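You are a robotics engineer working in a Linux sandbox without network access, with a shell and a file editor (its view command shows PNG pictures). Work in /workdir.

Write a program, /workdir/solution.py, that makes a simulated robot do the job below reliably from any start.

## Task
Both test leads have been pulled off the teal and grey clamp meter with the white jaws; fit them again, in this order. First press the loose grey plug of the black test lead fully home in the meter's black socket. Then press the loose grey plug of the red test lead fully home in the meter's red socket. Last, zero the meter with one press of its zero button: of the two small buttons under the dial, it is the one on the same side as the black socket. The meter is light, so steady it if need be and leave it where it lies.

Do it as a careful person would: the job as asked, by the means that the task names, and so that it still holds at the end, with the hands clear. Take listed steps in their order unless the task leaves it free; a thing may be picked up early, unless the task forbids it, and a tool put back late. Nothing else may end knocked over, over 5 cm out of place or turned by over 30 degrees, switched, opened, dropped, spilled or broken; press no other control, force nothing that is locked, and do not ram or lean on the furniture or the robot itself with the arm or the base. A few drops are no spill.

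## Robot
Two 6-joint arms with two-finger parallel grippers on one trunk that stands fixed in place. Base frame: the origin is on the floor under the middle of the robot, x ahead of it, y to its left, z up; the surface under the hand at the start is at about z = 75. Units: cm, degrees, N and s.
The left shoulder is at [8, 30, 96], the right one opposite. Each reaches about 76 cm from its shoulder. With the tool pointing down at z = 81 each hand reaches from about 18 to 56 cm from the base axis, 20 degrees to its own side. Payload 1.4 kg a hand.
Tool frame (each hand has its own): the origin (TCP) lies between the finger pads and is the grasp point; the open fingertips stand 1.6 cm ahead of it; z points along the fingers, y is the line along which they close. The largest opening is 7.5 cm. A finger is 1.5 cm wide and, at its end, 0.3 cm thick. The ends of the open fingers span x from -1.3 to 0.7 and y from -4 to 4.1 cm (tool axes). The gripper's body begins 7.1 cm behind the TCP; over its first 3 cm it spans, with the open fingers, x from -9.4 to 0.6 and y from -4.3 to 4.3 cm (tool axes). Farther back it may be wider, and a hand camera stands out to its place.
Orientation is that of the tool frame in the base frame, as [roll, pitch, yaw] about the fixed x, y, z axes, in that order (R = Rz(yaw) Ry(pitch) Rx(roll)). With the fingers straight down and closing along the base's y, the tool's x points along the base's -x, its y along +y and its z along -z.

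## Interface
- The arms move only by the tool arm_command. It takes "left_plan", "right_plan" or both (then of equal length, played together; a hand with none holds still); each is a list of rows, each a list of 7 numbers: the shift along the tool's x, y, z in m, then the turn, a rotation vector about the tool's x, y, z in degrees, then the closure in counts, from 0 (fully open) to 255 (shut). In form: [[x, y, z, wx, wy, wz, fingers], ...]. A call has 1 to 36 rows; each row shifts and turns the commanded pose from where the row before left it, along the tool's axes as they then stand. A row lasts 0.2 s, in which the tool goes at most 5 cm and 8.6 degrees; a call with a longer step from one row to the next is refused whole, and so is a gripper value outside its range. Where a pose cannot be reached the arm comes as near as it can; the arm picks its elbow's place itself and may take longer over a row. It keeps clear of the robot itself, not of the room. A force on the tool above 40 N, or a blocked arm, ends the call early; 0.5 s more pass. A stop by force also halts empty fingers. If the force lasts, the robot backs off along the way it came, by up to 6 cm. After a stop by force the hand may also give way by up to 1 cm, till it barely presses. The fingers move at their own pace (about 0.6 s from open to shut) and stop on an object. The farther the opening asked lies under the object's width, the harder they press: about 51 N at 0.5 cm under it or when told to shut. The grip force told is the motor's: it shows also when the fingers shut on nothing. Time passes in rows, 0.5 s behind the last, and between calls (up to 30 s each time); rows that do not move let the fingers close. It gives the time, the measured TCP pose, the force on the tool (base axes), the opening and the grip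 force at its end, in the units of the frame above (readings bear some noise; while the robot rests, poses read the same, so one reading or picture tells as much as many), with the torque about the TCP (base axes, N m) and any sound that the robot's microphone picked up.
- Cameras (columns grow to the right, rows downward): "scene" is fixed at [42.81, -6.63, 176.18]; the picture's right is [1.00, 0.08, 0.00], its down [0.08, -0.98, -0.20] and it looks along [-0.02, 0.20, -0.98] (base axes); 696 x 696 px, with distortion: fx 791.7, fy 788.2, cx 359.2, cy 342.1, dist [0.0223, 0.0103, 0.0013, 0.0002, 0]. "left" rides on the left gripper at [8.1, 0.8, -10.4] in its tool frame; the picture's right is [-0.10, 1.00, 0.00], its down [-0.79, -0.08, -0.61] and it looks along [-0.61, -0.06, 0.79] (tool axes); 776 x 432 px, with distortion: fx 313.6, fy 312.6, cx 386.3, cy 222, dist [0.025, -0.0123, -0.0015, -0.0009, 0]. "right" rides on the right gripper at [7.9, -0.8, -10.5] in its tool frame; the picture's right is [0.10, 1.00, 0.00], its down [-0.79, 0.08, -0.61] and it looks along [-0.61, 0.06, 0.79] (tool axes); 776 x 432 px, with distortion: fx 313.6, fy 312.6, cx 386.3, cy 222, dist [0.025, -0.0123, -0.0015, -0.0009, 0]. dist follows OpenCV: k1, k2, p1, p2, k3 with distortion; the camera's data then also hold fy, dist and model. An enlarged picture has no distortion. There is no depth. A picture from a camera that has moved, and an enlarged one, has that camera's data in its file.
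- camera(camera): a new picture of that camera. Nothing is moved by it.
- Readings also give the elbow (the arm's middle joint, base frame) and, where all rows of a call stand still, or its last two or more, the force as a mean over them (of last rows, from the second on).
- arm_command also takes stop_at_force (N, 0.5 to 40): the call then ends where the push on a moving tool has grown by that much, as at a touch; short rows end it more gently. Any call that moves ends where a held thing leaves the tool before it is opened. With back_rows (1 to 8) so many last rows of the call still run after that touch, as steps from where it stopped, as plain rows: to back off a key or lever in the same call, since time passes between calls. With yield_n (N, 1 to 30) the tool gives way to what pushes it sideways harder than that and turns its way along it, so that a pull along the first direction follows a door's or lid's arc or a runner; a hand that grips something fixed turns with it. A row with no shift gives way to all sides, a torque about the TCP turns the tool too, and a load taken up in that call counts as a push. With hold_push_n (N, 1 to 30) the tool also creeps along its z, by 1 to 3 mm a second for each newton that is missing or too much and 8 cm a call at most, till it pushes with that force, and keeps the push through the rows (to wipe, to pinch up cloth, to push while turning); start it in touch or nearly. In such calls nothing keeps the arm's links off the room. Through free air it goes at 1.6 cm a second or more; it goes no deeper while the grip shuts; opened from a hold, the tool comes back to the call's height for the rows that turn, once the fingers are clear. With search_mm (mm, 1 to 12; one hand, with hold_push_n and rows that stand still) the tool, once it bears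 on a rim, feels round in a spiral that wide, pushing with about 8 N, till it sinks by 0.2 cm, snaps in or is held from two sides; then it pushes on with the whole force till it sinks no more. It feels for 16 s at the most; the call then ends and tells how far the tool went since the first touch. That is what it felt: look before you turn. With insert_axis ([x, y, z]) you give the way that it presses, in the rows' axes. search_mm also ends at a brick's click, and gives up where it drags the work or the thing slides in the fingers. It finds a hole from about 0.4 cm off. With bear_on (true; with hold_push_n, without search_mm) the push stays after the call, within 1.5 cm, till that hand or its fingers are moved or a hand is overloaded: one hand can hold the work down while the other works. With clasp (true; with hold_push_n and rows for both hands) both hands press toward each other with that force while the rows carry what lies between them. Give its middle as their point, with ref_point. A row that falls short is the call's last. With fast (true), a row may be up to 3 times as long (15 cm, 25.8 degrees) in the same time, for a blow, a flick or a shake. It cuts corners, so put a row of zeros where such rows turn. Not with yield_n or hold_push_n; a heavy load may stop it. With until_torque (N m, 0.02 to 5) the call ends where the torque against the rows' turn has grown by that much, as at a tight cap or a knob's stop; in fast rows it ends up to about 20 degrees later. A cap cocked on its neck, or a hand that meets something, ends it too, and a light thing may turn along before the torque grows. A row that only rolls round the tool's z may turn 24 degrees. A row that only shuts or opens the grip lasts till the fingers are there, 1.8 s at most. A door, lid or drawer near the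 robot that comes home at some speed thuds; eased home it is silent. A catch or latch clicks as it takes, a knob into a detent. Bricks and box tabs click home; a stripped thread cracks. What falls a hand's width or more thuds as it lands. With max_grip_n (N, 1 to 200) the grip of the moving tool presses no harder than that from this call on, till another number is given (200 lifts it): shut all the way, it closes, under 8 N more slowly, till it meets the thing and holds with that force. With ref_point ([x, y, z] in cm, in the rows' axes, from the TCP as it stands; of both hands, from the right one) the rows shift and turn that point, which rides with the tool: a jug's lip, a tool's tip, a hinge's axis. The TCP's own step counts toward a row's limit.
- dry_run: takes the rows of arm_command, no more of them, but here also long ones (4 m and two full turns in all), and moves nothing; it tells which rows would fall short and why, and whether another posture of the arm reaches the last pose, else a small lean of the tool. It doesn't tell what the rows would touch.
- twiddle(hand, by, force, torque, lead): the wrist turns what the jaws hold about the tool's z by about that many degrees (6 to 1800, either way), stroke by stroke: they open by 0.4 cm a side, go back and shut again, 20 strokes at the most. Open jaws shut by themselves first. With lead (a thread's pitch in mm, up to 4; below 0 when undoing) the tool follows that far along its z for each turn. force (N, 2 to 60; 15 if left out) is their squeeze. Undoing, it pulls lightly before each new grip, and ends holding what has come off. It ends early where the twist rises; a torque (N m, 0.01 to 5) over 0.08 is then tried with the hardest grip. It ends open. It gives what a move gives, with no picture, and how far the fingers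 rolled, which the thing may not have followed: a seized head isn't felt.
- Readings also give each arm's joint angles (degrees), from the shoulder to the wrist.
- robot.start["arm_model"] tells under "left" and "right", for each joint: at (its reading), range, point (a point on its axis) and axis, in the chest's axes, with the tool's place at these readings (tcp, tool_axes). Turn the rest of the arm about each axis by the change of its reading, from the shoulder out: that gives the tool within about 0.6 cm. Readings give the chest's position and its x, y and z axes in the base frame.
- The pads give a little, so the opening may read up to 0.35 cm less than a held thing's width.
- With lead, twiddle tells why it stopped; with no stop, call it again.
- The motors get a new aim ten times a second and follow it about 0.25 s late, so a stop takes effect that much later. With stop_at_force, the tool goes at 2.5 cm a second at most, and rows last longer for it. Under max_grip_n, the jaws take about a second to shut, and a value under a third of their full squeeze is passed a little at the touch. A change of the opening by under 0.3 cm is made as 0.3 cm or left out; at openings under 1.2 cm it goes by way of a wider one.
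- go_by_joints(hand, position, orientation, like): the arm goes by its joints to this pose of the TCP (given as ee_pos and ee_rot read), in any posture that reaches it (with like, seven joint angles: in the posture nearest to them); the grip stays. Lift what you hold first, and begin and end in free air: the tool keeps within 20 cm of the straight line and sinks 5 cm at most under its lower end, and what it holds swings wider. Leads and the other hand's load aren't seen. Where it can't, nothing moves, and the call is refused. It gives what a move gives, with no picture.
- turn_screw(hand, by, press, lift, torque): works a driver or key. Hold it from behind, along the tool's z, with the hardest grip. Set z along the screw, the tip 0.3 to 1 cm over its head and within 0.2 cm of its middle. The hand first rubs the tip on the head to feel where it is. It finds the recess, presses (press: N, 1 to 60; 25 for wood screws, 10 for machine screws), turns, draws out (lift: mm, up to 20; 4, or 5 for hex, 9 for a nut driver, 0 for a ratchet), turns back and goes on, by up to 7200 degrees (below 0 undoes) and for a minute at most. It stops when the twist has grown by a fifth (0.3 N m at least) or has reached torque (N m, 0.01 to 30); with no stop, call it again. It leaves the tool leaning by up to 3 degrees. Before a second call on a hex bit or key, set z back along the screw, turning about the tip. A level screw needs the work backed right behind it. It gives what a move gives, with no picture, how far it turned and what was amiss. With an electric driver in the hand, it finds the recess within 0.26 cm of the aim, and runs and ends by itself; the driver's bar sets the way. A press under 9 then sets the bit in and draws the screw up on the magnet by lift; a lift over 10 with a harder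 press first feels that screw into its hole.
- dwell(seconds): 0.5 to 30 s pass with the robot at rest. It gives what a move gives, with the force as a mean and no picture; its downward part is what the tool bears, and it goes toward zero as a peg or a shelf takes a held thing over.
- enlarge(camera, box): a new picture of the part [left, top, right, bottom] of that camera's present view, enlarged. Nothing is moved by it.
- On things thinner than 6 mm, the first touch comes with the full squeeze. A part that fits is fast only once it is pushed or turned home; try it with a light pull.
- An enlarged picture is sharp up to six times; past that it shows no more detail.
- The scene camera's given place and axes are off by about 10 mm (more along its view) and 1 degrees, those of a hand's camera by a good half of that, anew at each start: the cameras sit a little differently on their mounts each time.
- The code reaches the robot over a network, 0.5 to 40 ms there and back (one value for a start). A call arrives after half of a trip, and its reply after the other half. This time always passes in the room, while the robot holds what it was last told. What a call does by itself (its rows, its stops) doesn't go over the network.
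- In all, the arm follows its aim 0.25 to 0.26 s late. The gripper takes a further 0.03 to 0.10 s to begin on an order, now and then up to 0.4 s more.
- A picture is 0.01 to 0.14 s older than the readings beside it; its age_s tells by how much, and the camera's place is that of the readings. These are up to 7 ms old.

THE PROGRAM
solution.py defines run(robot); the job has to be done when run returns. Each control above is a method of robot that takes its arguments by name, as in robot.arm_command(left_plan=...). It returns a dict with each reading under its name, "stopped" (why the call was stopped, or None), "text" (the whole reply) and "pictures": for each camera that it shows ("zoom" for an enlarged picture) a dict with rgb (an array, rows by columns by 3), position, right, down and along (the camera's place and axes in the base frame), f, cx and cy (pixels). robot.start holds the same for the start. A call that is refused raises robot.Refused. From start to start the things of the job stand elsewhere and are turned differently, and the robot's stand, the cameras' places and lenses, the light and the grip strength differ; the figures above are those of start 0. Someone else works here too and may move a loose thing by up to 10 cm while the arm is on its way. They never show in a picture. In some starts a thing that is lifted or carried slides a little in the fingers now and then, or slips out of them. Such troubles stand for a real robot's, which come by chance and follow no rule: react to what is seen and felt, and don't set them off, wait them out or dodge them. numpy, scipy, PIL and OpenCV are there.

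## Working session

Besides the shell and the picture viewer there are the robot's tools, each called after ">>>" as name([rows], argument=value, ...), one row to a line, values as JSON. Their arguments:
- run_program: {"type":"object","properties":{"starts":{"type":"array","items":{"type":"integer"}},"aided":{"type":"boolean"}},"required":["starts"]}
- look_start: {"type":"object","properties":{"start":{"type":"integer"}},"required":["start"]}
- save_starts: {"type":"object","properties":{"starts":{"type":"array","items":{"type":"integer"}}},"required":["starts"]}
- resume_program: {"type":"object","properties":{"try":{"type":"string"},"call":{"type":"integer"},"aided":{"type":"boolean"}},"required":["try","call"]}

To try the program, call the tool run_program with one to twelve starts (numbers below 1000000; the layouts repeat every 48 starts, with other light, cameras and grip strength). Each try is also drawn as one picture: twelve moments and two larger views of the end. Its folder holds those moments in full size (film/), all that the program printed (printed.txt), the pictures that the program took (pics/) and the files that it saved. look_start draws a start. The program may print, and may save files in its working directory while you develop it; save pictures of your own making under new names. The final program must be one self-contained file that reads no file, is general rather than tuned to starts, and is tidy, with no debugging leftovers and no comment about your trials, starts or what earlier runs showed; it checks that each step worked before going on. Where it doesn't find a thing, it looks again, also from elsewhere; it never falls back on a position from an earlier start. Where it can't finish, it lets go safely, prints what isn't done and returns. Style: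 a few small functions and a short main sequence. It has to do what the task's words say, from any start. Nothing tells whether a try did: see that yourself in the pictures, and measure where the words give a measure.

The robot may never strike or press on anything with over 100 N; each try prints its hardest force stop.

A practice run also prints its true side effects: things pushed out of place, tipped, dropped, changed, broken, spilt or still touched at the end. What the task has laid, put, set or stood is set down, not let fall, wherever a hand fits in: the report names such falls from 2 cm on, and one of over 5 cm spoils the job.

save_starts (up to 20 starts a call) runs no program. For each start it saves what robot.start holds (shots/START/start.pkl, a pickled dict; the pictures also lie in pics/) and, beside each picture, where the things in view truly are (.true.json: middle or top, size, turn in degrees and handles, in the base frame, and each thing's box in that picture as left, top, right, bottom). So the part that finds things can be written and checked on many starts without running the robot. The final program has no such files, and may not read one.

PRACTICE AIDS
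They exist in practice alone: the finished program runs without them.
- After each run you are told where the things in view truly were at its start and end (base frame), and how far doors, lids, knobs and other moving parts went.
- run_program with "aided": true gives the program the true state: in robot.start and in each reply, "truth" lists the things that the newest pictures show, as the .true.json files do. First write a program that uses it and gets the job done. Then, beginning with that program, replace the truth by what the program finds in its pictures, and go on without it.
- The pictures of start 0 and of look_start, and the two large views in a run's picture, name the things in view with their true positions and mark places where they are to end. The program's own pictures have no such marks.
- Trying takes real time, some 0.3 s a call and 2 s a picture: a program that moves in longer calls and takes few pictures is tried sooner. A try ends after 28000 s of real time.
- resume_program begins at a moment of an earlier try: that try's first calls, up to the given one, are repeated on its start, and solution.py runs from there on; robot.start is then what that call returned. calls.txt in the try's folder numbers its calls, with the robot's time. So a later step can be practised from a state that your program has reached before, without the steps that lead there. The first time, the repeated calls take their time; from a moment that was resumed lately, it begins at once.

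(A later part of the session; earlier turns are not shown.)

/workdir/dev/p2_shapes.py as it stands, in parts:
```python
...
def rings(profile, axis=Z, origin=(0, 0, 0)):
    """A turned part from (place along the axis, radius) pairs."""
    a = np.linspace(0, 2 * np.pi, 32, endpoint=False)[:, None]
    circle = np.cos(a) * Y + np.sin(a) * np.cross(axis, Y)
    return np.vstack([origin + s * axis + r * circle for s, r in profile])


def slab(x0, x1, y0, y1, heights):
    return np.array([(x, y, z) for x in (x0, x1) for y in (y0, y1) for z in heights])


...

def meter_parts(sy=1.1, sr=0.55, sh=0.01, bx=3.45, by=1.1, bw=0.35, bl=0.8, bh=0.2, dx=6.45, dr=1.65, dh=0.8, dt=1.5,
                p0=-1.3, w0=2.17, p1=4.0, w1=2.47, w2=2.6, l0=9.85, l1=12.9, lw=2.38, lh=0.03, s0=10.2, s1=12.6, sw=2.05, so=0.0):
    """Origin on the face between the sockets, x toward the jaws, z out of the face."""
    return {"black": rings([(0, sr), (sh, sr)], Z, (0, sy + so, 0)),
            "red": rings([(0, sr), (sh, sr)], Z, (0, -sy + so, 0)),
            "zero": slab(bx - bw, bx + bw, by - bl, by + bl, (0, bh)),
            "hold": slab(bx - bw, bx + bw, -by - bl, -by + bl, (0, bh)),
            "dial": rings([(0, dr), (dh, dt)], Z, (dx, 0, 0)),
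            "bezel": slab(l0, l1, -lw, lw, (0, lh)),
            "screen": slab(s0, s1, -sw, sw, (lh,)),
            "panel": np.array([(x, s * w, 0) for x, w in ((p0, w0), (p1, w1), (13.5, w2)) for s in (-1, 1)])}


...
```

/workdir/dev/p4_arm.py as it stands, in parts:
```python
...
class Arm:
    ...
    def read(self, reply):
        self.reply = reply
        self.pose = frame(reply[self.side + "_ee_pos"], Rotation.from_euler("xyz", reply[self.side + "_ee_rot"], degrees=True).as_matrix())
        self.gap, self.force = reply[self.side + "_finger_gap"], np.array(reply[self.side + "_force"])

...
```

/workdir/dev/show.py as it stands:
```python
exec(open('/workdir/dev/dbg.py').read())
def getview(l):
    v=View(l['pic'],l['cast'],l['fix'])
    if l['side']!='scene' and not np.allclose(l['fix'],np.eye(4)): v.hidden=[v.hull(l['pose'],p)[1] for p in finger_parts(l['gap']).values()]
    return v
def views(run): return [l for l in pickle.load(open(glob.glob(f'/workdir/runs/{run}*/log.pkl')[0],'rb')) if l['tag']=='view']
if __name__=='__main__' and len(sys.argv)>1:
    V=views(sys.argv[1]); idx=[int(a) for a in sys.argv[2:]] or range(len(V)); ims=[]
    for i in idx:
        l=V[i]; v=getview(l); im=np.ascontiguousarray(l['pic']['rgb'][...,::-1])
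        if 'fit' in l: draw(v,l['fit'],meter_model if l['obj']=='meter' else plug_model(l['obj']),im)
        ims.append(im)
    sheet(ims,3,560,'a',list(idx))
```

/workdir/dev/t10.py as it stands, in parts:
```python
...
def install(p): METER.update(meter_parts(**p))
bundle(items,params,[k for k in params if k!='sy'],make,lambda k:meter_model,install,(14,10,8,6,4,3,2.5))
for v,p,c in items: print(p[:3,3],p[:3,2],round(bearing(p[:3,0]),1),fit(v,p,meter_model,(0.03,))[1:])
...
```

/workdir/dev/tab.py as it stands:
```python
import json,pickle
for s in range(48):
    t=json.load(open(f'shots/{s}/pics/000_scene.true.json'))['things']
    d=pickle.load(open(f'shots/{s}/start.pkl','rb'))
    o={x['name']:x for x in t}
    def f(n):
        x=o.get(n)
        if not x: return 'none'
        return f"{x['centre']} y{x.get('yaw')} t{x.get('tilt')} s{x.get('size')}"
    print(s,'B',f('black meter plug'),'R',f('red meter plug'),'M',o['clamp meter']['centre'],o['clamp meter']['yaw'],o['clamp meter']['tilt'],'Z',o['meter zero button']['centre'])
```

View /workdir/start0/pics/000_scene.png

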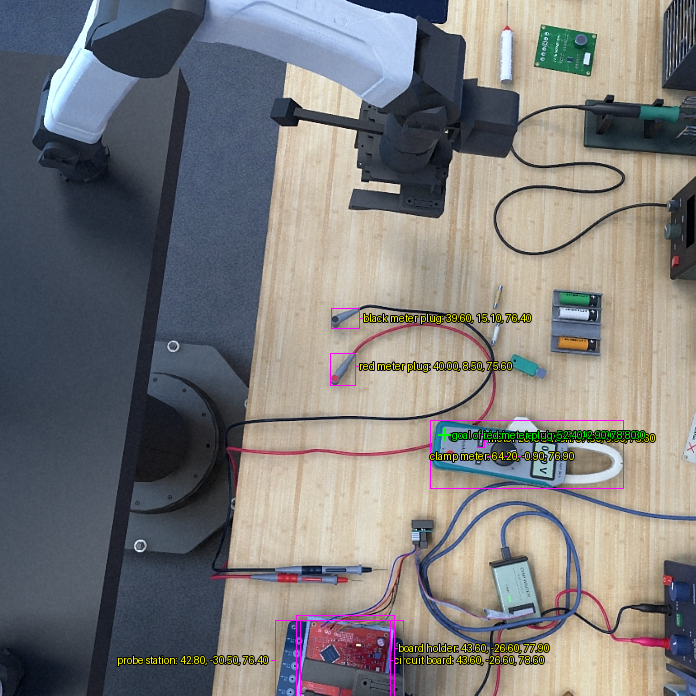

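```bash
cd /workdir && python3 dev/tab.py; cat runs/006_start4/printed.txt | cut -c1-260
```

```text
0 B [39.6, 15.1, 76.4] y6.0 t1 s[3.6, 2.2, 2.9] R [40.0, 8.5, 75.6] y89.0 t8 s[4.3, 2.8, 1.6] M [64.2, -0.9, 76.9] -93.0 2 Z [57.8, 0.6, 78.6]
1 B [33.5, 15.9, 75.8] y-154.0 t56 s[3.6, 2.2, 2.9] R [42.0, -6.5, 75.7] y-112.0 t5 s[4.3, 2.8, 1.6] M [49.9, 15.8, 76.5] 17.0 0 Z [50.7, 9.3, 78.1]
2 B [39.1, -2.8, 76.0] y10.0 t22 s[3.6, 2.2, 2.9] R [29.9, -10.5, 75.8] y-127.0 t0 s[4.3, 2.8, 1.6] M [55.7, -4.1, 76.7] -120.0 2 Z [50.7, 0.1, 78.4]
3 B [34.3, 19.6, 75.9] y-141.0 t34 s[3.6, 2.2, 2.9] R [35.2, -4.0, 75.6] y13.0 t32 s[4.3, 2.8, 1.6] M [61.1, -5.0, 76.7] -102.0 2 Z [55.0, -2.6, 78.4]
4 B [34.4, 10.6, 76.4] y-157.0 t4 s[3.6, 2.2, 2.9] R [31.0, -2.1, 75.6] y41.0 t14 s[4.3, 2.8, 1.6] M [57.5, 0.9, 76.5] -96.0 0 Z [51.2, 2.6, 78.1]
5 B [51.2, 16.4, 76.4] y159.0 t5 s[3.6, 2.2, 2.9] R [32.7, -2.7, 75.7] y-162.0 t6 s[4.3, 2.8, 1.6] M [70.1, 0.7, 76.8] -65.0 3 Z [63.8, -0.9, 78.5]
6 B [30.1, 21.7, 76.4] y-76.0 t1 s[3.6, 2.2, 2.9] R [28.3, 1.5, 75.8] y-118.0 t1 s[4.3, 2.8, 1.6] M [56.9, 0.2, 76.6] -105.0 1 Z [50.9, 2.9, 78.4]
7 B [38.4, -0.1, 76.4] y-151.0 t4 s[3.6, 2.2, 2.9] R [29.9, -8.3, 75.5] y96.0 t85 s[4.3, 2.8, 1.6] M [52.0, -8.5, 78.7] -172.0 10 Z [52.1, -1.7, 79.1]
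8 B [39.7, -10.0, 76.4] y-50.0 t0 s[3.6, 2.2, 2.9] R [31.6, -12.1, 75.8] y-51.0 t7 s[4.3, 2.8, 1.6] M [56.4, -10.2, 76.5] -114.0 0 Z [51.0, -6.5, 78.1]
9 B [49.1, -2.0, 76.3] y113.0 t9 s[3.6, 2.2, 2.9] R [37.8, -8.7, 75.7] y-126.0 t7 s[4.3, 2.8, 1.6] M [71.3, -4.8, 76.5] -77.0 0 Z [64.8, -5.2, 78.1]
10 B [43.4, 20.8, 76.3] y123.0 t6 s[3.6, 2.2, 2.9] R [38.3, 4.4, 75.6] y109.0 t11 s[4.3, 2.8, 1.6] M [54.5, 1.4, 76.5] 90.0 0 Z [60.9, 0.3, 78.1]
11 B [48.3, 21.1, 76.4] y5.0 t1 s[3.6, 2.2, 2.9] R [40.6, -1.1, 75.8] y169.0 t1 s[4.3, 2.8, 1.6] M [67.3, -7.1, 76.8] -86.0 5 Z [60.8, -6.3, 78.3]
12 B [30.9, 14.9, 75.8] y151.0 t41 s[3.6, 2.2, 2.9] R [40.3, -9.4, 75.7] y-149.0 t1 s[4.3, 2.8, 1.6] M [50.8, 8.7, 76.5] -10.0 0 Z [48.5, 2.6, 78.1]
13 B [36.6, 13.2, 76.3] y-11.0 t7 s[3.6, 2.2, 2.9] R [37.3, 2.3, 75.5] y37.0 t10 s[4.3, 2.8, 1.6] M [52.1, 18.0, 76.7] -1.0 2 Z [50.9, 11.6, 78.5]
14 B [43.4, 7.2, 76.4] y19.0 t1 s[3.6, 2.2, 2.9] R [26.9, -17.3, 75.8] y-13.0 t1 s[4.3, 2.8, 1.6] M [32.5, -6.5, 76.5] 97.0 0 Z [39.0, -6.9, 78.1]
15 B [43.5, 16.4, 76.4] y-140.0 t1 s[3.6, 2.2, 2.9] R [47.4, 2.3, 75.8] y-2.0 t1 s[4.3, 2.8, 1.6] M [71.6, -6.6, 76.8] -91.0 5 Z [65.1, -5.3, 78.3]
16 B [27.8, 15.4, 74.2] y33.0 t90 s[3.6, 2.2, 2.9] R [34.3, -15.9, 75.8] y-136.0 t0 s[4.3, 2.8, 1.6] M [43.9, 8.5, 76.5] 92.0 0 Z [50.3, 7.5, 78.1]
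17 B [30.6, -7.8, 76.4] y-19.0 t4 s[3.6, 2.2, 2.9] R [40.6, -12.1, 75.6] y60.0 t8 s[4.3, 2.8, 1.6] M [59.0, -9.5, 76.7] -108.0 1 Z [53.3, -6.5, 78.4]
18 B [29.8, 5.2, 75.6] y136.0 t45 s[3.6, 2.2, 2.9] R [37.7, -13.1, 75.8] y-136.0 t1 s[4.3, 2.8, 1.6] M [45.1, 17.4, 76.5] 78.0 0 Z [51.2, 15.0, 78.1]
19 B [29.7, 5.1, 75.6] y-158.0 t48 s[3.6, 2.2, 2.9] R [41.7, -10.9, 75.6] y80.0 t28 s[4.3, 2.8, 1.6] M [60.0, 0.4, 76.5] -91.0 0 Z [53.6, 1.6, 78.1]
20 B [42.1, 2.8, 75.9] y59.0 t29 s[3.6, 2.2, 2.9] R [46.5, -5.4, 75.6] y-18.0 t8 s[4.3, 2.8, 1.6] M [70.5, -11.0, 76.5] -110.0 0 Z [64.9, -7.7, 78.1]
21 B [44.4, 7.2, 75.9] y46.0 t36 s[3.6, 2.2, 2.9] R [45.7, -12.7, 75.6] y-20.0 t12 s[4.3, 2.8, 1.6] M [53.4, 18.5, 76.5] -1.0 0 Z [52.2, 12.1, 78.1]
22 B [28.8, 22.1, 76.3] y158.0 t7 s[3.6, 2.2, 2.9] R [43.6, -4.6, 75.6] y76.0 t9 s[4.3, 2.8, 1.6] M [43.0, 15.6, 76.7] -21.0 2 Z [39.6, 10.0, 78.5]
23 B [40.1, -0.7, 76.2] y-162.0 t12 s[3.6, 2.2, 2.9] R [43.8, -7.5, 75.7] y145.0 t5 s[4.3, 2.8, 1.6] M [38.7, 8.6, 76.5] 76.0 0 Z [44.7, 6.0, 78.1]
24 B [25.5, 3.4, 76.4] y9.0 t0 s[3.6, 2.2, 2.9] R [37.0, -14.7, 75.7] y39.0 t5 s[4.3, 2.8, 1.6] M [47.1, 24.6, 76.5] 7.0 0 Z [46.9, 18.0, 78.1]
25 B [45.2, 1.8, 76.2] y26.0 t79 s[3.6, 2.2, 2.9] R [39.4, -14.9, 75.7] y23.0 t3 s[4.3, 2.8, 1.6] M [54.6, -4.0, 76.5] -90.0 0 Z [48.2, -2.9, 78.1]
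26 B [29.6, 11.4, 76.3] y127.0 t6 s[3.6, 2.2, 2.9] R [47.3, 3.0, 75.5] y72.0 t10 s[4.3, 2.8, 1.6] M [48.5, 24.9, 76.5] 4.0 0 Z [47.8, 18.4, 78.1]
27 B [39.8, 6.1, 76.3] y60.0 t6 s[3.6, 2.2, 2.9] R [30.9, 2.7, 75.6] y-170.0 t19 s[4.3, 2.8, 1.6] M [42.3, 22.7, 76.8] 61.0 3 Z [47.5, 18.6, 78.4]
28 B [25.5, -10.1, 75.7] y155.0 t40 s[3.6, 2.2, 2.9] R [34.7, -17.2, 75.6] y83.0 t6 s[4.3, 2.8, 1.6] M [32.5, -0.5, 76.9] 92.0 0 Z [39.0, -1.3, 78.5]
29 B [45.1, -4.3, 76.3] y93.0 t9 s[3.6, 2.2, 2.9] R [39.6, -3.5, 75.7] y-89.0 t2 s[4.3, 2.8, 1.6] M [72.8, -6.7, 76.9] -82.0 6 Z [66.2, -6.4, 78.3]
30 B [40.2, 5.8, 76.4] y-174.0 t3 s[3.6, 2.2, 2.9] R [39.8, 0.2, 75.7] y18.0 t3 s[4.3, 2.8, 1.6] M [48.6, 15.3, 76.5] 81.0 0 Z [54.8, 13.2, 78.1]
31 B [25.4, 3.0, 76.4] y76.0 t0 s[3.6, 2.2, 2.9] R [27.3, -7.2, 75.7] y-107.0 t5 s[4.3, 2.8, 1.6] M [45.7, 24.1, 76.5] 1.0 0 Z [44.6, 17.6, 78.1]
32 B [39.8, 15.5, 76.4] y100.0 t4 s[3.6, 2.2, 2.9] R [32.0, -7.7, 75.8] y-171.0 t1 s[4.3, 2.8, 1.6] M [55.5, -9.7, 76.5] -82.0 0 Z [48.9, -9.5, 78.1]
33 B [35.3, 23.5, 75.8] y125.0 t38 s[3.6, 2.2, 2.9] R [45.7, -7.9, 75.7] y-155.0 t3 s[4.3, 2.8, 1.6] M [49.7, 11.6, 76.5] 0.0 0 Z [48.6, 5.1, 78.1]
34 B [49.5, 6.5, 76.3] y-157.0 t10 s[3.6, 2.2, 2.9] R [48.4, -6.5, 75.6] y171.0 t11 s[4.3, 2.8, 1.6] M [71.9, -1.4, 76.8] -95.0 5 Z [65.5, 0.4, 78.3]
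35 B [34.3, 15.6, 76.4] y40.0 t4 s[3.6, 2.2, 2.9] R [43.4, -12.8, 75.7] y-34.0 t3 s[4.3, 2.8, 1.6] M [56.8, -3.3, 76.5] -85.0 0 Z [50.3, -2.7, 78.1]
36 B [43.5, -5.8, 76.1] y-28.0 t32 s[3.6, 2.2, 2.9] R [31.4, -7.8, 75.6] y173.0 t9 s[4.3, 2.8, 1.6] M [51.5, 5.3, 76.5] 1.0 0 Z [50.4, -1.2, 78.1]
37 B [28.0, 7.7, 76.4] y33.0 t1 s[3.6, 2.2, 2.9] R [37.4, -10.9, 75.7] y9.0 t4 s[4.3, 2.8, 1.6] M [54.5, -5.4, 76.5] -94.0 0 Z [48.1, -3.9, 78.1]
38 B [36.2, 9.8, 76.3] y-128.0 t10 s[3.6, 2.2, 2.9] R [27.3, -13.9, 74.0] y-157.0 t76 s[4.3, 2.8, 1.6] M [39.3, -5.9, 76.5] 97.0 0 Z [45.9, -6.2, 78.1]
39 B [31.5, 5.1, 76.4] y-30.0 t3 s[3.6, 2.2, 2.9] R [31.2, -10.6, 75.7] y45.0 t5 s[4.3, 2.8, 1.6] M [45.6, 10.0, 76.5] 38.0 0 Z [48.7, 4.3, 78.1]
40 B [33.1, 12.3, 76.4] y-27.0 t1 s[3.6, 2.2, 2.9] R [42.6, -8.5, 75.6] y126.0 t10 s[4.3, 2.8, 1.6] M [62.5, 0.0, 76.6] -65.0 1 Z [56.2, -1.7, 78.4]
41 B [49.8, 5.1, 76.4] y-157.0 t3 s[3.6, 2.2, 2.9] R [35.2, -13.0, 75.7] y152.0 t7 s[4.3, 2.8, 1.6] M [47.4, -4.4, 76.5] 88.0 0 Z [53.8, -5.7, 78.1]
42 B [35.1, 8.2, 76.4] y116.0 t7 s[3.6, 2.2, 2.9] R [31.8, -8.8, 75.5] y123.0 t82 s[4.3, 2.8, 1.6] M [53.6, 5.0, 76.5] 1.0 0 Z [52.7, -1.4, 78.1]
43 B [37.9, 14.3, 76.4] y115.0 t1 s[3.6, 2.2, 2.9] R [37.9, -13.0, 75.5] y11.0 t11 s[4.3, 2.8, 1.6] M [58.3, -10.4, 76.5] -78.0 0 Z [51.8, -10.6, 78.1]
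44 B [41.5, 6.8, 76.4] y-70.0 t0 s[3.6, 2.2, 2.9] R [45.7, -8.1, 75.7] y-114.0 t3 s[4.3, 2.8, 1.6] M [56.9, 2.4, 76.7] -2.0 2 Z [55.6, -3.9, 78.5]
45 B [35.3, -8.4, 76.4] y-15.0 t2 s[3.6, 2.2, 2.9] R [48.4, -19.2, 75.7] y-58.0 t3 s[4.3, 2.8, 1.6] M [55.5, 2.3, 76.6] 3.0 1 Z [54.7, -4.2, 78.4]
46 B [43.7, -0.3, 76.3] y125.0 t7 s[3.6, 2.2, 2.9] R [35.3, -5.7, 75.7] y-33.0 t8 s[4.3, 2.8, 1.6] M [55.0, 16.2, 76.5] 8.0 0 Z [54.9, 9.6, 78.1]
47 B [38.7, -4.9, 76.4] y-138.0 t6 s[3.6, 2.2, 2.9] R [31.6, -1.3, 75.6] y-152.0 t17 s[4.3, 2.8, 1.6] M [68.4, -6.9, 76.8] -87.0 6 Z [61.8, -6.0, 78.3]
mount left [ 0.67  0.15 -1.09] 0.9810427
flip 1
plug black [35.05 12.27 74.92] [-0.02 -0.05  1.  ] -135 0.97 112
hover pos [34.81 11.29 80.35] dq [ 0.2   0.07  0.8  -0.38  0.67  0.22] F [ 0.4 -0.9  2.2] [0.0, 0.06, 0.01] gap 3.02 []
plug black [35.29 12.31 74.91] [-0.03 -0.07  1.  ] -134 0.96 115
pick err [-0.02  0.35 -0.32] [-0.96 -1.94  0.04]
hover pos [34.74 11.72 80.07] dq [ 0.23  0.29  0.56 -0.34  0.51  0.22] F [-1.9  1.   1.1] [-0.09, 0.03, 0.03] gap 3.02 []
plug black [35.27 12.33 74.89] [-0.03 -0.07  1.  ] -134 1.0 117
pick err [ 0.03 -0.08 -0.05] [-0.11  0.09 -0.04]
hover pos [34.73 11.76 80.04] dq [ 0.05  0.68  0.02  0.13  0.64 -0.14] F [-1.6  0.   1.4] [-0.05, 0.04, 0.01] gap 3.02 []
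plug black [35.28 12.32 74.91] [-0.03 -0.07  1.  ] -134 0.99 116
pick err [ 0.05 -0.13 -0.01] [-0.2  -0.07 -0.04]
down pos [34.84 11.77 77.72] dq [ 0.24  0.64  0.64 -0.78  0.62  0.18] F [ 0.6 -1.3  1.9] [0.01, 0.11, 0.02] gap 3.02 []
plug black [35.93 12.42 74.64] [-0.09 -0.04  0.99] -136 0.51 49
at err [ 0.51  0.21 -0.46] [ 3.65 -1.38 -0.2 ]
grip pos [34.83 11.86 77.6 ] dq [ 0.19  0.46  0.54 -0.58  0.5   0.01] F [-0.2 -0.6  1.9] [-0.06, 0.0, 0.03] gap 0.99 []
56.1
plug black [35.46 12.48 74.83] [-0.07 -0.05  1.  ] -133 0.42 24
held [-0.21  0.09 -0.15] [2.33 0.78 1.78]
up pos [34.39 12.2  85.69] dq [ 0.2  -0.84 -0.05 -0.16  0.54 -0.24] F [ 0.3  0.9 -2.7] [-0.02, -0.01, -0.07] gap 0.97 []
plug black [34.69 12.77 82.99] [-0.01 -0.08  1.  ] -132 0.77 42
held [ 0.04 -0.04 -0.07] [0.21 0.02 2.42]
plug black [47.55  2.98 84.18] [ 0.   -0.01  1.  ] 146 0.9 48
held [-0.   -0.06 -0.03] [ 0.   -0.1   2.76]
meter [47.53  2.9  77.87] [ 0.02 -0.04  1.  ] -8 0.65 283
meter [47.54  2.86 77.89] [ 0.01 -0.04  1.  ] -7 0.49 128
ins err [ 0.    0.5  -0.65] [-1.22  0.32  0.03]
([46.3, 3.5, 81.9], 121.0, 1)
hover pos [47.19  4.28 81.96] dq [ 0.3   0.66 -0.1  -0.21  0.27  0.3 ] F [-3.1  0.6  0.8] [-0.02, 0.1, 0.02] gap 0.97 []
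meter [47.56  2.79 77.84] [ 0.02 -0.04  1.  ] -8 0.5 106
ins err [ 0.2  -0.32  0.15] [ 0.85  0.19 -0.12]
([46.2, 4.3, 81.0], 121.0, 1)
hover pos [47.47  3.81 82.34] dq [ 0.3   0.58  0.58 -0.76  0.51  0.46] F [-0.1 -0.2  1.9] [-0.04, 0.07, 0.0] gap 0.97 []
meter [47.51  2.86 77.91] [ 0.01 -0.04  1.  ] -7 0.49 119
ins err [-0.17  0.2  -0.16] [-0.88 -0.16  0.2 ]
([46.5, 3.8, 81.4], 121.0, 0)
hover pos [47.41  4.15 81.92] dq [ 0.13  0.36  0.33 -0.24  0.47  0.23] F [-1.6  1.3  0.6] [-0.03, -0.01, 0.06] gap 0.97 []
meter [47.48  2.85 77.9 ] [ 0.01 -0.04  1.  ] -7 0.52 112
ins err [-0.15 -0.15  0.25] [ 0.04  0.04 -0.23]
([46.5, 4.1, 81.0], 121.0, 1)
push0 pos [47.39  4.13 81.62] dq [ 0.21  0.62  0.35 -0.4   0.35  0.32] F [ 2.2 -1.7  1.2] [0.0, 0.1, -0.01] gap 0.97 []
meter [47.55  2.79 77.81] [ 0.02 -0.04  1.  ] -8 0.51 108
   rel [ 0.05 -0.17  1.05] [-0.85  0.33  0.2 ] ([46.4, 4.2, 80.7], 121.0, 1) ([57.5, 0.9, 76.5], -96.0, 0)
push1 pos [47.43  4.16 81.18] dq [ 0.16  0.69  0.35 -0.37  0.38  0.27] F [ 0.  -0.1  1.2] [0.0, 0.07, 0.01] gap 0.97 []
meter [47.54  2.77 77.78] [ 0.02 -0.04  1.  ] -8 0.52 101
   rel [ 0.01 -0.23  0.64] [-0.83  0.34  0.15] ([46.5, 4.2, 80.3], 121.0, 1) ([57.5, 0.9, 76.5], -96.0, 0)
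push2 pos [47.45  4.15 80.72] dq [ 0.18  0.58  0.67 -0.68  0.36  0.28] F [ 0.2 -1.4  1.7] [-0.02, 0.07, 0.04] gap 0.97 []
meter [47.55  2.75 77.8 ] [ 0.02 -0.04  1.  ] -8 0.55 101
   rel [-0.   -0.24  0.16] [-0.82  0.23  0.16] ([46.5, 4.2, 79.8], 121.0, 1) ([57.5, 0.9, 76.5], -96.0, 0)
push3 pos [47.49  4.15 80.42] dq [ 0.16  0.68  0.99 -1.11  0.37  0.27] F [ 0.4 -1.4  3.4] [0.05, 0.02, 0.02] gap 0.97 []
meter [47.58  2.71 77.78] [ 0.02 -0.04  1.  ] -7 0.53 100
   rel [-0.   -0.27 -0.12] [-0.85  0.15  0.09] ([46.5, 4.2, 79.5], 121.0, 1) ([57.5, 0.9, 76.5], -96.0, 0)
push4 pos [47.5   4.15 80.4 ] dq [ 0.17  1.2   1.23 -1.77  0.38  0.28] F [0.1 0.2 6.8] [0.02, 0.05, 0.0] gap 0.97 []
meter [47.57  2.71 77.76] [ 0.02 -0.04  1.  ] -7 0.55 102
   rel [-0.02 -0.28 -0.12] [-0.83  0.27  0.08] ([46.5, 4.2, 79.5], 121.0, 1) ([57.5, 0.9, 76.5], -96.0, 0)
push5 pos [47.51  4.15 80.38] dq [ 0.17  1.73  1.46 -2.43  0.39  0.28] F [ 1.3 -1.7  8.4] [0.04, 0.1, 0.04] gap 0.97 []
meter [47.58  2.7  77.73] [ 0.02 -0.03  1.  ] -7 0.54 100
   rel [-0.02 -0.28 -0.1 ] [-0.89  0.26  0.03] ([46.6, 4.2, 79.5], 121.0, 1) ([57.5, 0.9, 76.5], -96.0, 0)
push6 pos [47.5   4.13 80.37] dq [ 0.2   2.3   1.64 -3.08  0.39  0.32] F [ 0.8 -0.8 10.1] [0.0, 0.08, 0.02] gap 0.97 []
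meter [47.57  2.72 77.7 ] [ 0.02 -0.04  1.  ] -7 0.56 104
   rel [-0.05 -0.25 -0.09] [-0.78  0.53  0.11] ([46.6, 4.2, 79.5], 121.0, 1) ([57.5, 0.8, 76.5], -96.0, 0)
push7 pos [47.5   4.13 80.33] dq [ 0.19  3.01  1.45 -3.3   0.46  0.23] F [-1.5  0.1 12.2] [0.05, 0.08, 0.04] gap 0.97 []
meter [47.59  2.68 77.63] [ 0.02 -0.03  1.  ] -7 0.56 106
   rel [-0.02 -0.27 -0.06] [-0.84  0.55 -0.22] ([46.6, 4.2, 79.5], 121.0, 1) ([57.5, 0.8, 76.5], -96.0, 0)
push8 pos [47.51  4.12 80.32] dq [ 0.21  3.59  1.63 -3.95  0.42  0.35] F [-1.7  0.5 14.2] [0.03, 0.14, 0.05] gap 0.97 []
meter [47.56  2.71 77.66] [ 0.02 -0.04  1.  ] -7 0.54 102
   rel [-0.08 -0.27 -0.09] [-0.74  0.93  0.05] ([46.6, 4.1, 79.5], 121.0, 1) ([57.5, 0.8, 76.5], -96.0, 0)
plug black [48.02  3.92 77.54] [-0.01 -0.04  1.  ] 145 0.73 40
held [-0.11 -0.08 -0.1 ] [-0.51  0.11  2.89]
relax pos [47.53  4.06 80.44] dq [-0.06  0.07  0.16 -0.17  0.33 -0.05] F [ 2.2 -2.2  0.5] [0.01, 0.05, 0.01] gap 0.97 []
plug black [47.31  3.41 77.52] [ 0.43 -0.11  0.89] 132 0.21 25
meter [47.51  2.76 77.89] [ 0.01 -0.05  1.  ] -7 0.49 155
   rel [ 0.    0.57 -0.4 ] [ 13.24 -21.85  -9.94] ([34.5, 0.2, 76.4], 167.0, 1) ([57.5, 0.8, 76.5], -96.0, 0)
```

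```bash
cd /workdir && python3 - <<'E'
import re
s=open('dev/p2_shapes.py').read()
a=s.index('def meter_parts'); b=s.index('METER = ')
s=s[:a]+'''def meter_parts(sy=1.1, sr=0.533, sh=0.135, sb=0.05, bx=3.493, by=1.1, bw=0.344, bl=0.789, bh=0.156, bb=0.02, dx=6.488, dr=1.624, dh=0.552, dt=1.627, db=0.02,
                p0=-1.298, w0=2.19, p1=3.96, w1=2.503, w2=2.649, l0=9.95, l1=13.029, lw=2.407, lh=0.038, s0=10.288, s1=12.687, sw=2.055, so=-0.108, sx=0.0):
    """Origin on the face between the sockets, x toward the jaws, z out of the face."""
    return {"black": rings([(sb, sr), (sh, sr)], Z, (0, sy + so, 0)),
            "red": rings([(sb, sr), (sh, sr)], Z, (sx, -sy + so, 0)),
            "zero": slab(bx - bw, bx + bw, by - bl, by + bl, (bb, bh)),
            "hold": slab(bx - bw, bx + bw, -by - bl, -by + bl, (bb, bh)),
            "dial": rings([(db, dr), (dh, dt)], Z, (dx, 0, 0)),
            "bezel": slab(l0, l1, -lw, lw, (0, lh)),
            "screen": slab(s0, s1, -sw, sw, (lh,)),
            "panel": np.array([(x, s * w, 0) for x, w in ((p0, w0), (p1, w1), (13.5, w2)) for s in (-1, 1)])}


'''+s[b:]
open('dev/p2_shapes.py','w').write(s)
E
sed -i 's/(14,10,8,6,4,3,2.5)/(8,6,4,3,2.5,2.5)/' dev/t10.py; time python3 dev/t10.py
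```

```text
0.9449807405471802 0.76576537 339.99982 [48.15  5.75 77.82] [0.04 0.   1.  ]
0.8632317185401917 0.7966758 340.18057 [48.28  5.66 77.79] [ 0.04 -0.    1.  ]
0.8401057720184326 0.9410003 385.81012 [48.1   6.06 77.82] [0.03 0.03 1.  ]
0.8156615495681763 0.9492832 425.27887 [48.32  6.26 78.17] [0.03 0.04 1.  ]
0.8944414258003235 0.9178207 444.22522 [48.14  6.3  78.  ] [0.03 0.02 1.  ]
0.8050892353057861 0.86332536 352.23676 [48.03  6.02 77.8 ] [0.03 0.03 1.  ]
0.8688122630119324 0.97049403 477.48306 [48.15  6.49 77.76] [0.03 0.   1.  ]
0.9857724 485.0
0.9706546 430.0
median miss 0.18722139396709106 {'sr': (0.546, 0.001), 'sh': (0.149, 0.002), 'sb': (0.096, 0.002), 'bx': (3.507, 0.004), 'by': (1.101, 0.001), 'bw': (0.348, 0.001), 'bl': (0.794, 0.001), 'bh': (0.198, 0.002), 'bb': (0.051, 0.002), 'dx': (6.511, 0.007), 'dr': (1.644, 0.003), 'dh': (0.586, 0.007), 'dt': (1.63, 0.004), 'db': (0.071, 0.004), 'p0': (-1.297, 0.002), 'w0': (2.2, 0.002), 'p1': (3.908, 0.055), 'w1': (2.508, 0.003), 'w2': (2.65, 0.005), 'l0': (9.983, 0.011), 'l1': (13.072, 0.014), 'lw': (2.408, 0.003), 'lh': (0.057, 0.005), 's0': (10.32, 0.011), 's1': (12.729, 0.014), 'sw': (2.061, 0.003), 'so': (-0.107, 0.001), 'sx': (0.005, 0.002)}
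[48.2   5.79 77.74] [0.04 0.   1.  ] 166.6 (np.float32(0.7718121), np.float32(345.0))
[48.3   5.69 77.74] [ 0.04 -0.    1.  ] 166.4 (np.float32(0.78336906), np.float32(333.7152))
[48.14  6.04 77.76] [0.03 0.03 1.  ] 166.0 (np.float32(0.90218836), np.float32(369.89722))
[48.35  6.28 78.11] [0.03 0.04 1.  ] 167.1 (np.float32(0.9449771), np.float32(426.18466))
[48.14  6.26 77.93] [0.03 0.02 1.  ] 166.7 (np.float32(0.9636243), np.float32(468.3214))
[48.1   6.03 77.72] [0.03 0.03 1.  ] 166.4 (np.float32(0.79451555), np.float32(324.95685))
[48.16  6.48 77.69] [0.04 0.01 1.  ] 166.9 (np.float32(0.96345764), np.float32(476.91153))
[47.69  2.75 77.59] [ 0.02 -0.04  1.  ] -7.7 (np.float32(0.7986668), np.float32(348.21872))
[47.7   2.68 77.64] [ 0.02 -0.04  1.  ] -7.7 (np.float32(0.7203773), np.float32(218.27434))
[47.68  2.66 77.65] [ 0.02 -0.04  1.  ] -7.6 (np.float32(0.70034844), np.float32(201.0))
[47.64  2.63 77.66] [ 0.02 -0.04  1.  ] -7.7 (np.float32(0.9185014), np.float32(287.49094))
[53.53  1.72 77.5 ] [0.02 0.05 1.  ] -4.1 (np.float32(0.9884866), np.float32(491.27783))
[53.52  1.7  77.63] [0.02 0.04 1.  ] -4.0 (np.float32(0.9776786), np.float32(438.0))
{'sy': 1.1, 'sr': 0.546, 'sh': 0.149, 'sb': 0.096, 'bx': 3.507, 'by': 1.101, 'bw': 0.348, 'bl': 0.794, 'bh': 0.198, 'bb': 0.051, 'dx': 6.511, 'dr': 1.644, 'dh': 0.586, 'dt': 1.63, 'db': 0.071, 'p0': -1.297, 'w0': 2.2, 'p1': 3.908, 'w1': 2.508, 'w2': 2.65, 'l0': 9.983, 'l1': 13.072, 'lw': 2.408, 'lh': 0.057, 's0': 10.32, 's1': 12.729, 'sw': 2.061, 'so': -0.107, 'sx': 0.005}
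real	0m23.542s
user	0m23.783s
sys	0m0.380s
```

View /workdir/viz/a.png

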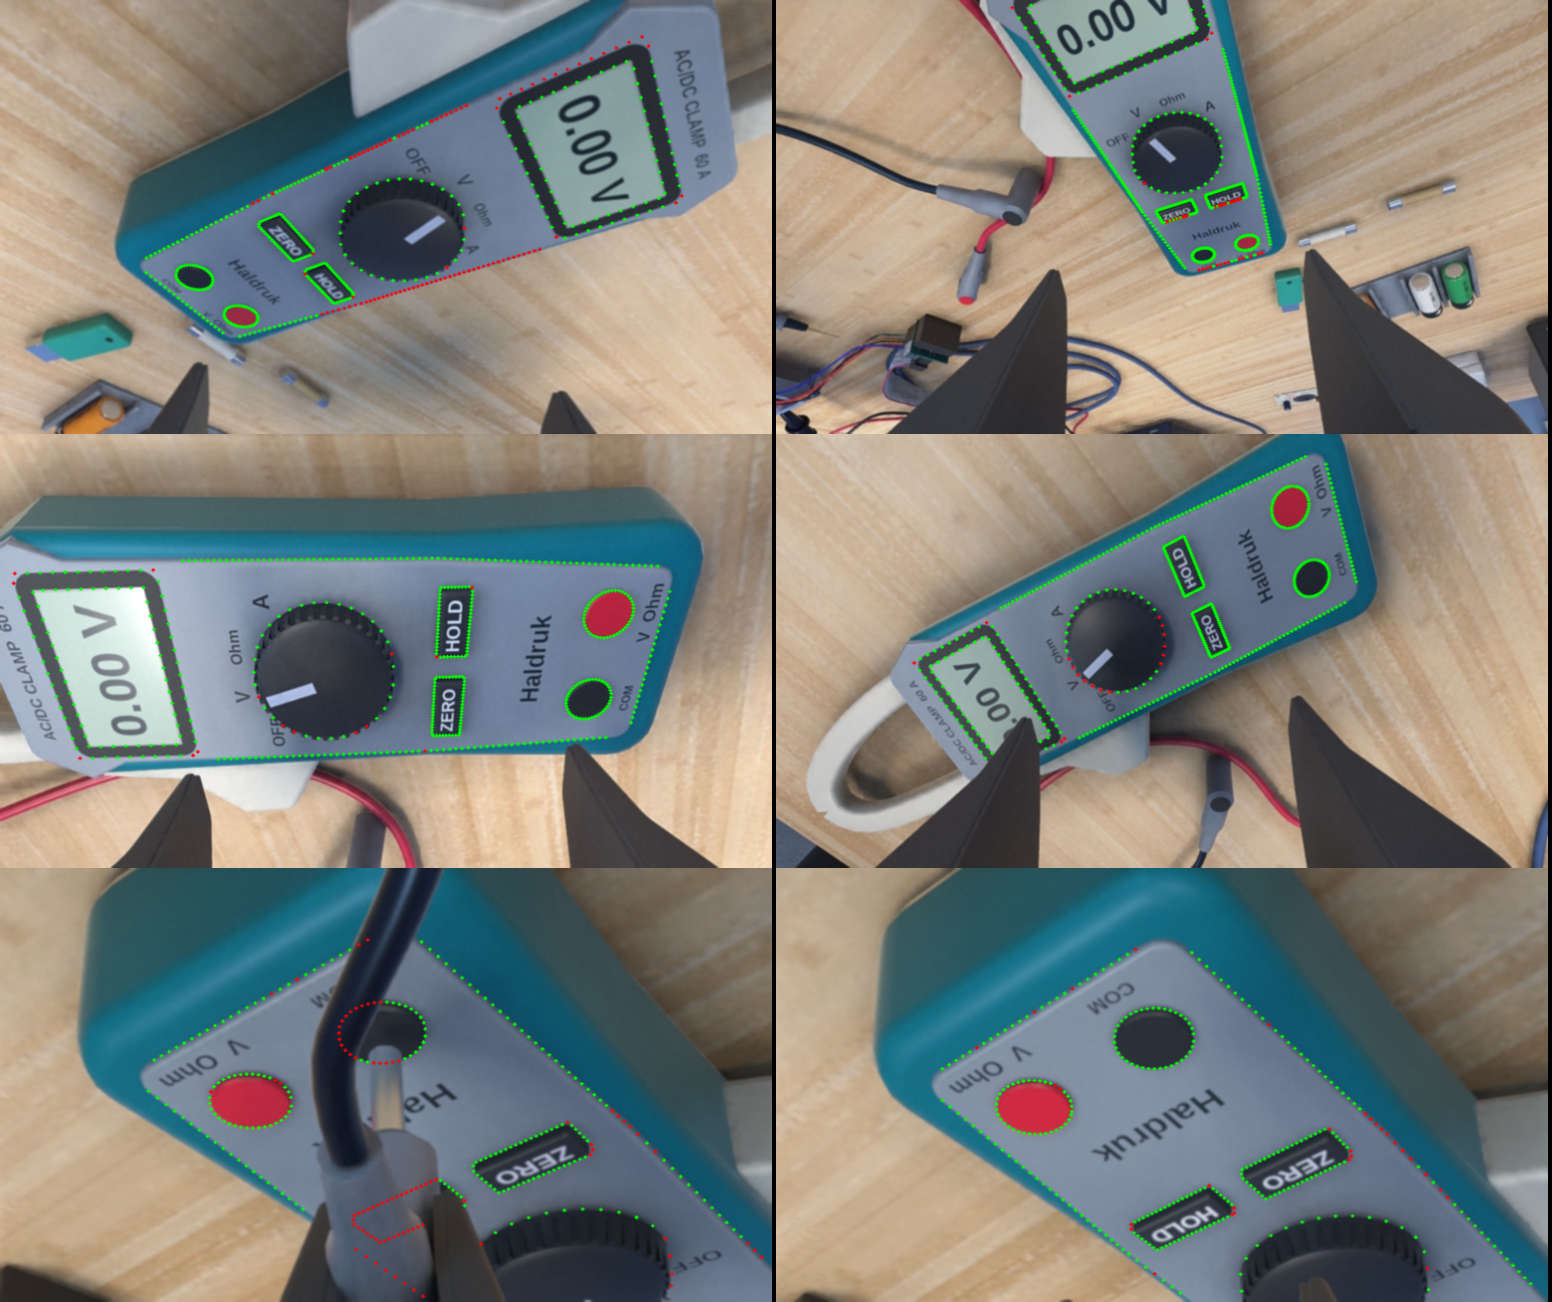

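```bash
cd /workdir && python3 - <<'E'
s=open('dev/p2_shapes.py').read()
a=s.index('def meter_parts'); b=s.index('METER = ')
s=s[:a]+'''def meter_parts(sy=1.1, sr=0.546, sh=0.05, bx=3.507, by=1.101, bw=0.348, bl=0.794, bh=0.12, dx=6.511, dr=1.644, dh=0.5, pb=-0.15,
                p0=-1.297, w0=2.19, p1=3.9, w1=2.49, w2=2.63, l0=9.983, l1=13.072, lw=2.408, lh=0.0, s0=10.32, s1=12.729, sw=2.061, so=-0.107):
    """Origin on the face between the sockets, x toward the jaws, z out of the face."""
    return {"black": rings([(0, sr), (sh, sr)], Z, (0, sy + so, 0)),
            "red": rings([(0, sr), (sh, sr)], Z, (0, -sy + so, 0)),
            "zero": slab(bx - bw, bx + bw, by - bl, by + bl, (0, bh)),
            "hold": slab(bx - bw, bx + bw, -by - bl, -by + bl, (0, bh)),
            "dial": rings([(0, dr), (dh, dr)], Z, (dx, 0, 0)),
            "bezel": slab(l0, l1, -lw, lw, (0, lh)),
            "screen": slab(s0, s1, -sw, sw, (lh,)),
            "panel": np.array([(x, s * w, z) for x, w in ((p0, w0), (p1, w1), (13.5, w2)) for s in (-1, 1) for z in (pb, 0)])}


'''+s[b:]
open('dev/p2_shapes.py','w').write(s)
E
sed -i 's/(8,6,4,3,2.5,2.5)/(8,8,6,6,4,3,2.5,2.5)/' dev/t10.py; time python3 dev/t10.py | tail -15
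```

```text
median miss 0.18276050823374576 {'sr': (0.539, 0.001), 'sh': (0.081, 0.002), 'bx': (3.498, 0.004), 'by': (1.1, 0.001), 'bw': (0.348, 0.001), 'bl': (0.794, 0.001), 'bh': (0.146, 0.002), 'dx': (6.495, 0.007), 'dr': (1.627, 0.002), 'dh': (0.549, 0.006), 'pb': (-0.155, 0.003), 'p0': (-1.259, 0.002), 'w0': (2.16, 0.002), 'p1': (4.091, 0.05), 'w1': (2.487, 0.003), 'w2': (2.621, 0.005), 'l0': (9.961, 0.011), 'l1': (13.049, 0.014), 'lw': (2.399, 0.003), 'lh': (0.05, 0.004), 's0': (10.297, 0.011), 's1': (12.705, 0.014), 'sw': (2.056, 0.003), 'so': (-0.109, 0.001)}
[48.18  5.77 77.84] [0.04 0.01 1.  ] 166.6 (np.float32(0.8317418), np.float32(370.95685))
[48.29  5.66 77.84] [0.04 0.   1.  ] 166.5 (np.float32(0.7882576), np.float32(336.586))
[48.07  6.08 77.89] [0.03 0.03 1.  ] 166.0 (np.float32(0.9120184), np.float32(374.83957))
[48.33  6.27 78.21] [0.02 0.04 1.  ] 167.0 (np.float32(0.9508725), np.float32(430.74524))
[48.14  6.28 78.03] [0.03 0.02 1.  ] 166.7 (np.float32(0.9341114), np.float32(453.97815))
[48.09  6.02 77.81] [0.03 0.03 1.  ] 166.2 (np.float32(0.8225132), np.float32(335.5854))
[48.16  6.5  77.84] [0.03 0.02 1.  ] 166.9 (np.float32(0.9711136), np.float32(479.73013))
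[47.71  2.74 77.64] [ 0.02 -0.04  1.  ] -7.7 (np.float32(0.8256639), np.float32(361.6408))
[47.78  2.62 77.63] [ 0.02 -0.04  1.  ] -7.7 (np.float32(0.7481124), np.float32(228.9224))
[47.76  2.59 77.64] [ 0.02 -0.04  1.  ] -7.6 (np.float32(0.7297188), np.float32(210.15901))
[47.7   2.58 77.67] [ 0.02 -0.04  1.  ] -7.7 (np.float32(0.9432251), np.float32(296.17267))
[53.45  1.67 78.26] [0.04 0.04 1.  ] -4.0 (np.float32(0.98585856), np.float32(488.0))
[53.43  1.64 78.47] [0.05 0.04 1.  ] -3.9 (np.float32(0.97098213), np.float32(435.0))
{'sy': 1.1, 'sr': 0.539, 'sh': 0.081, 'bx': 3.498, 'by': 1.1, 'bw': 0.348, 'bl': 0.794, 'bh': 0.146, 'dx': 6.495, 'dr': 1.627, 'dh': 0.549, 'pb': -0.155, 'p0': -1.259, 'w0': 2.16, 'p1': 4.091, 'w1': 2.487, 'w2': 2.621, 'l0': 9.961, 'l1': 13.049, 'lw': 2.399, 'lh': 0.05, 's0': 10.297, 's1': 12.705, 'sw': 2.056, 'so': -0.109}
real	0m21.074s
user	0m21.833s
sys	0m0.224s
```

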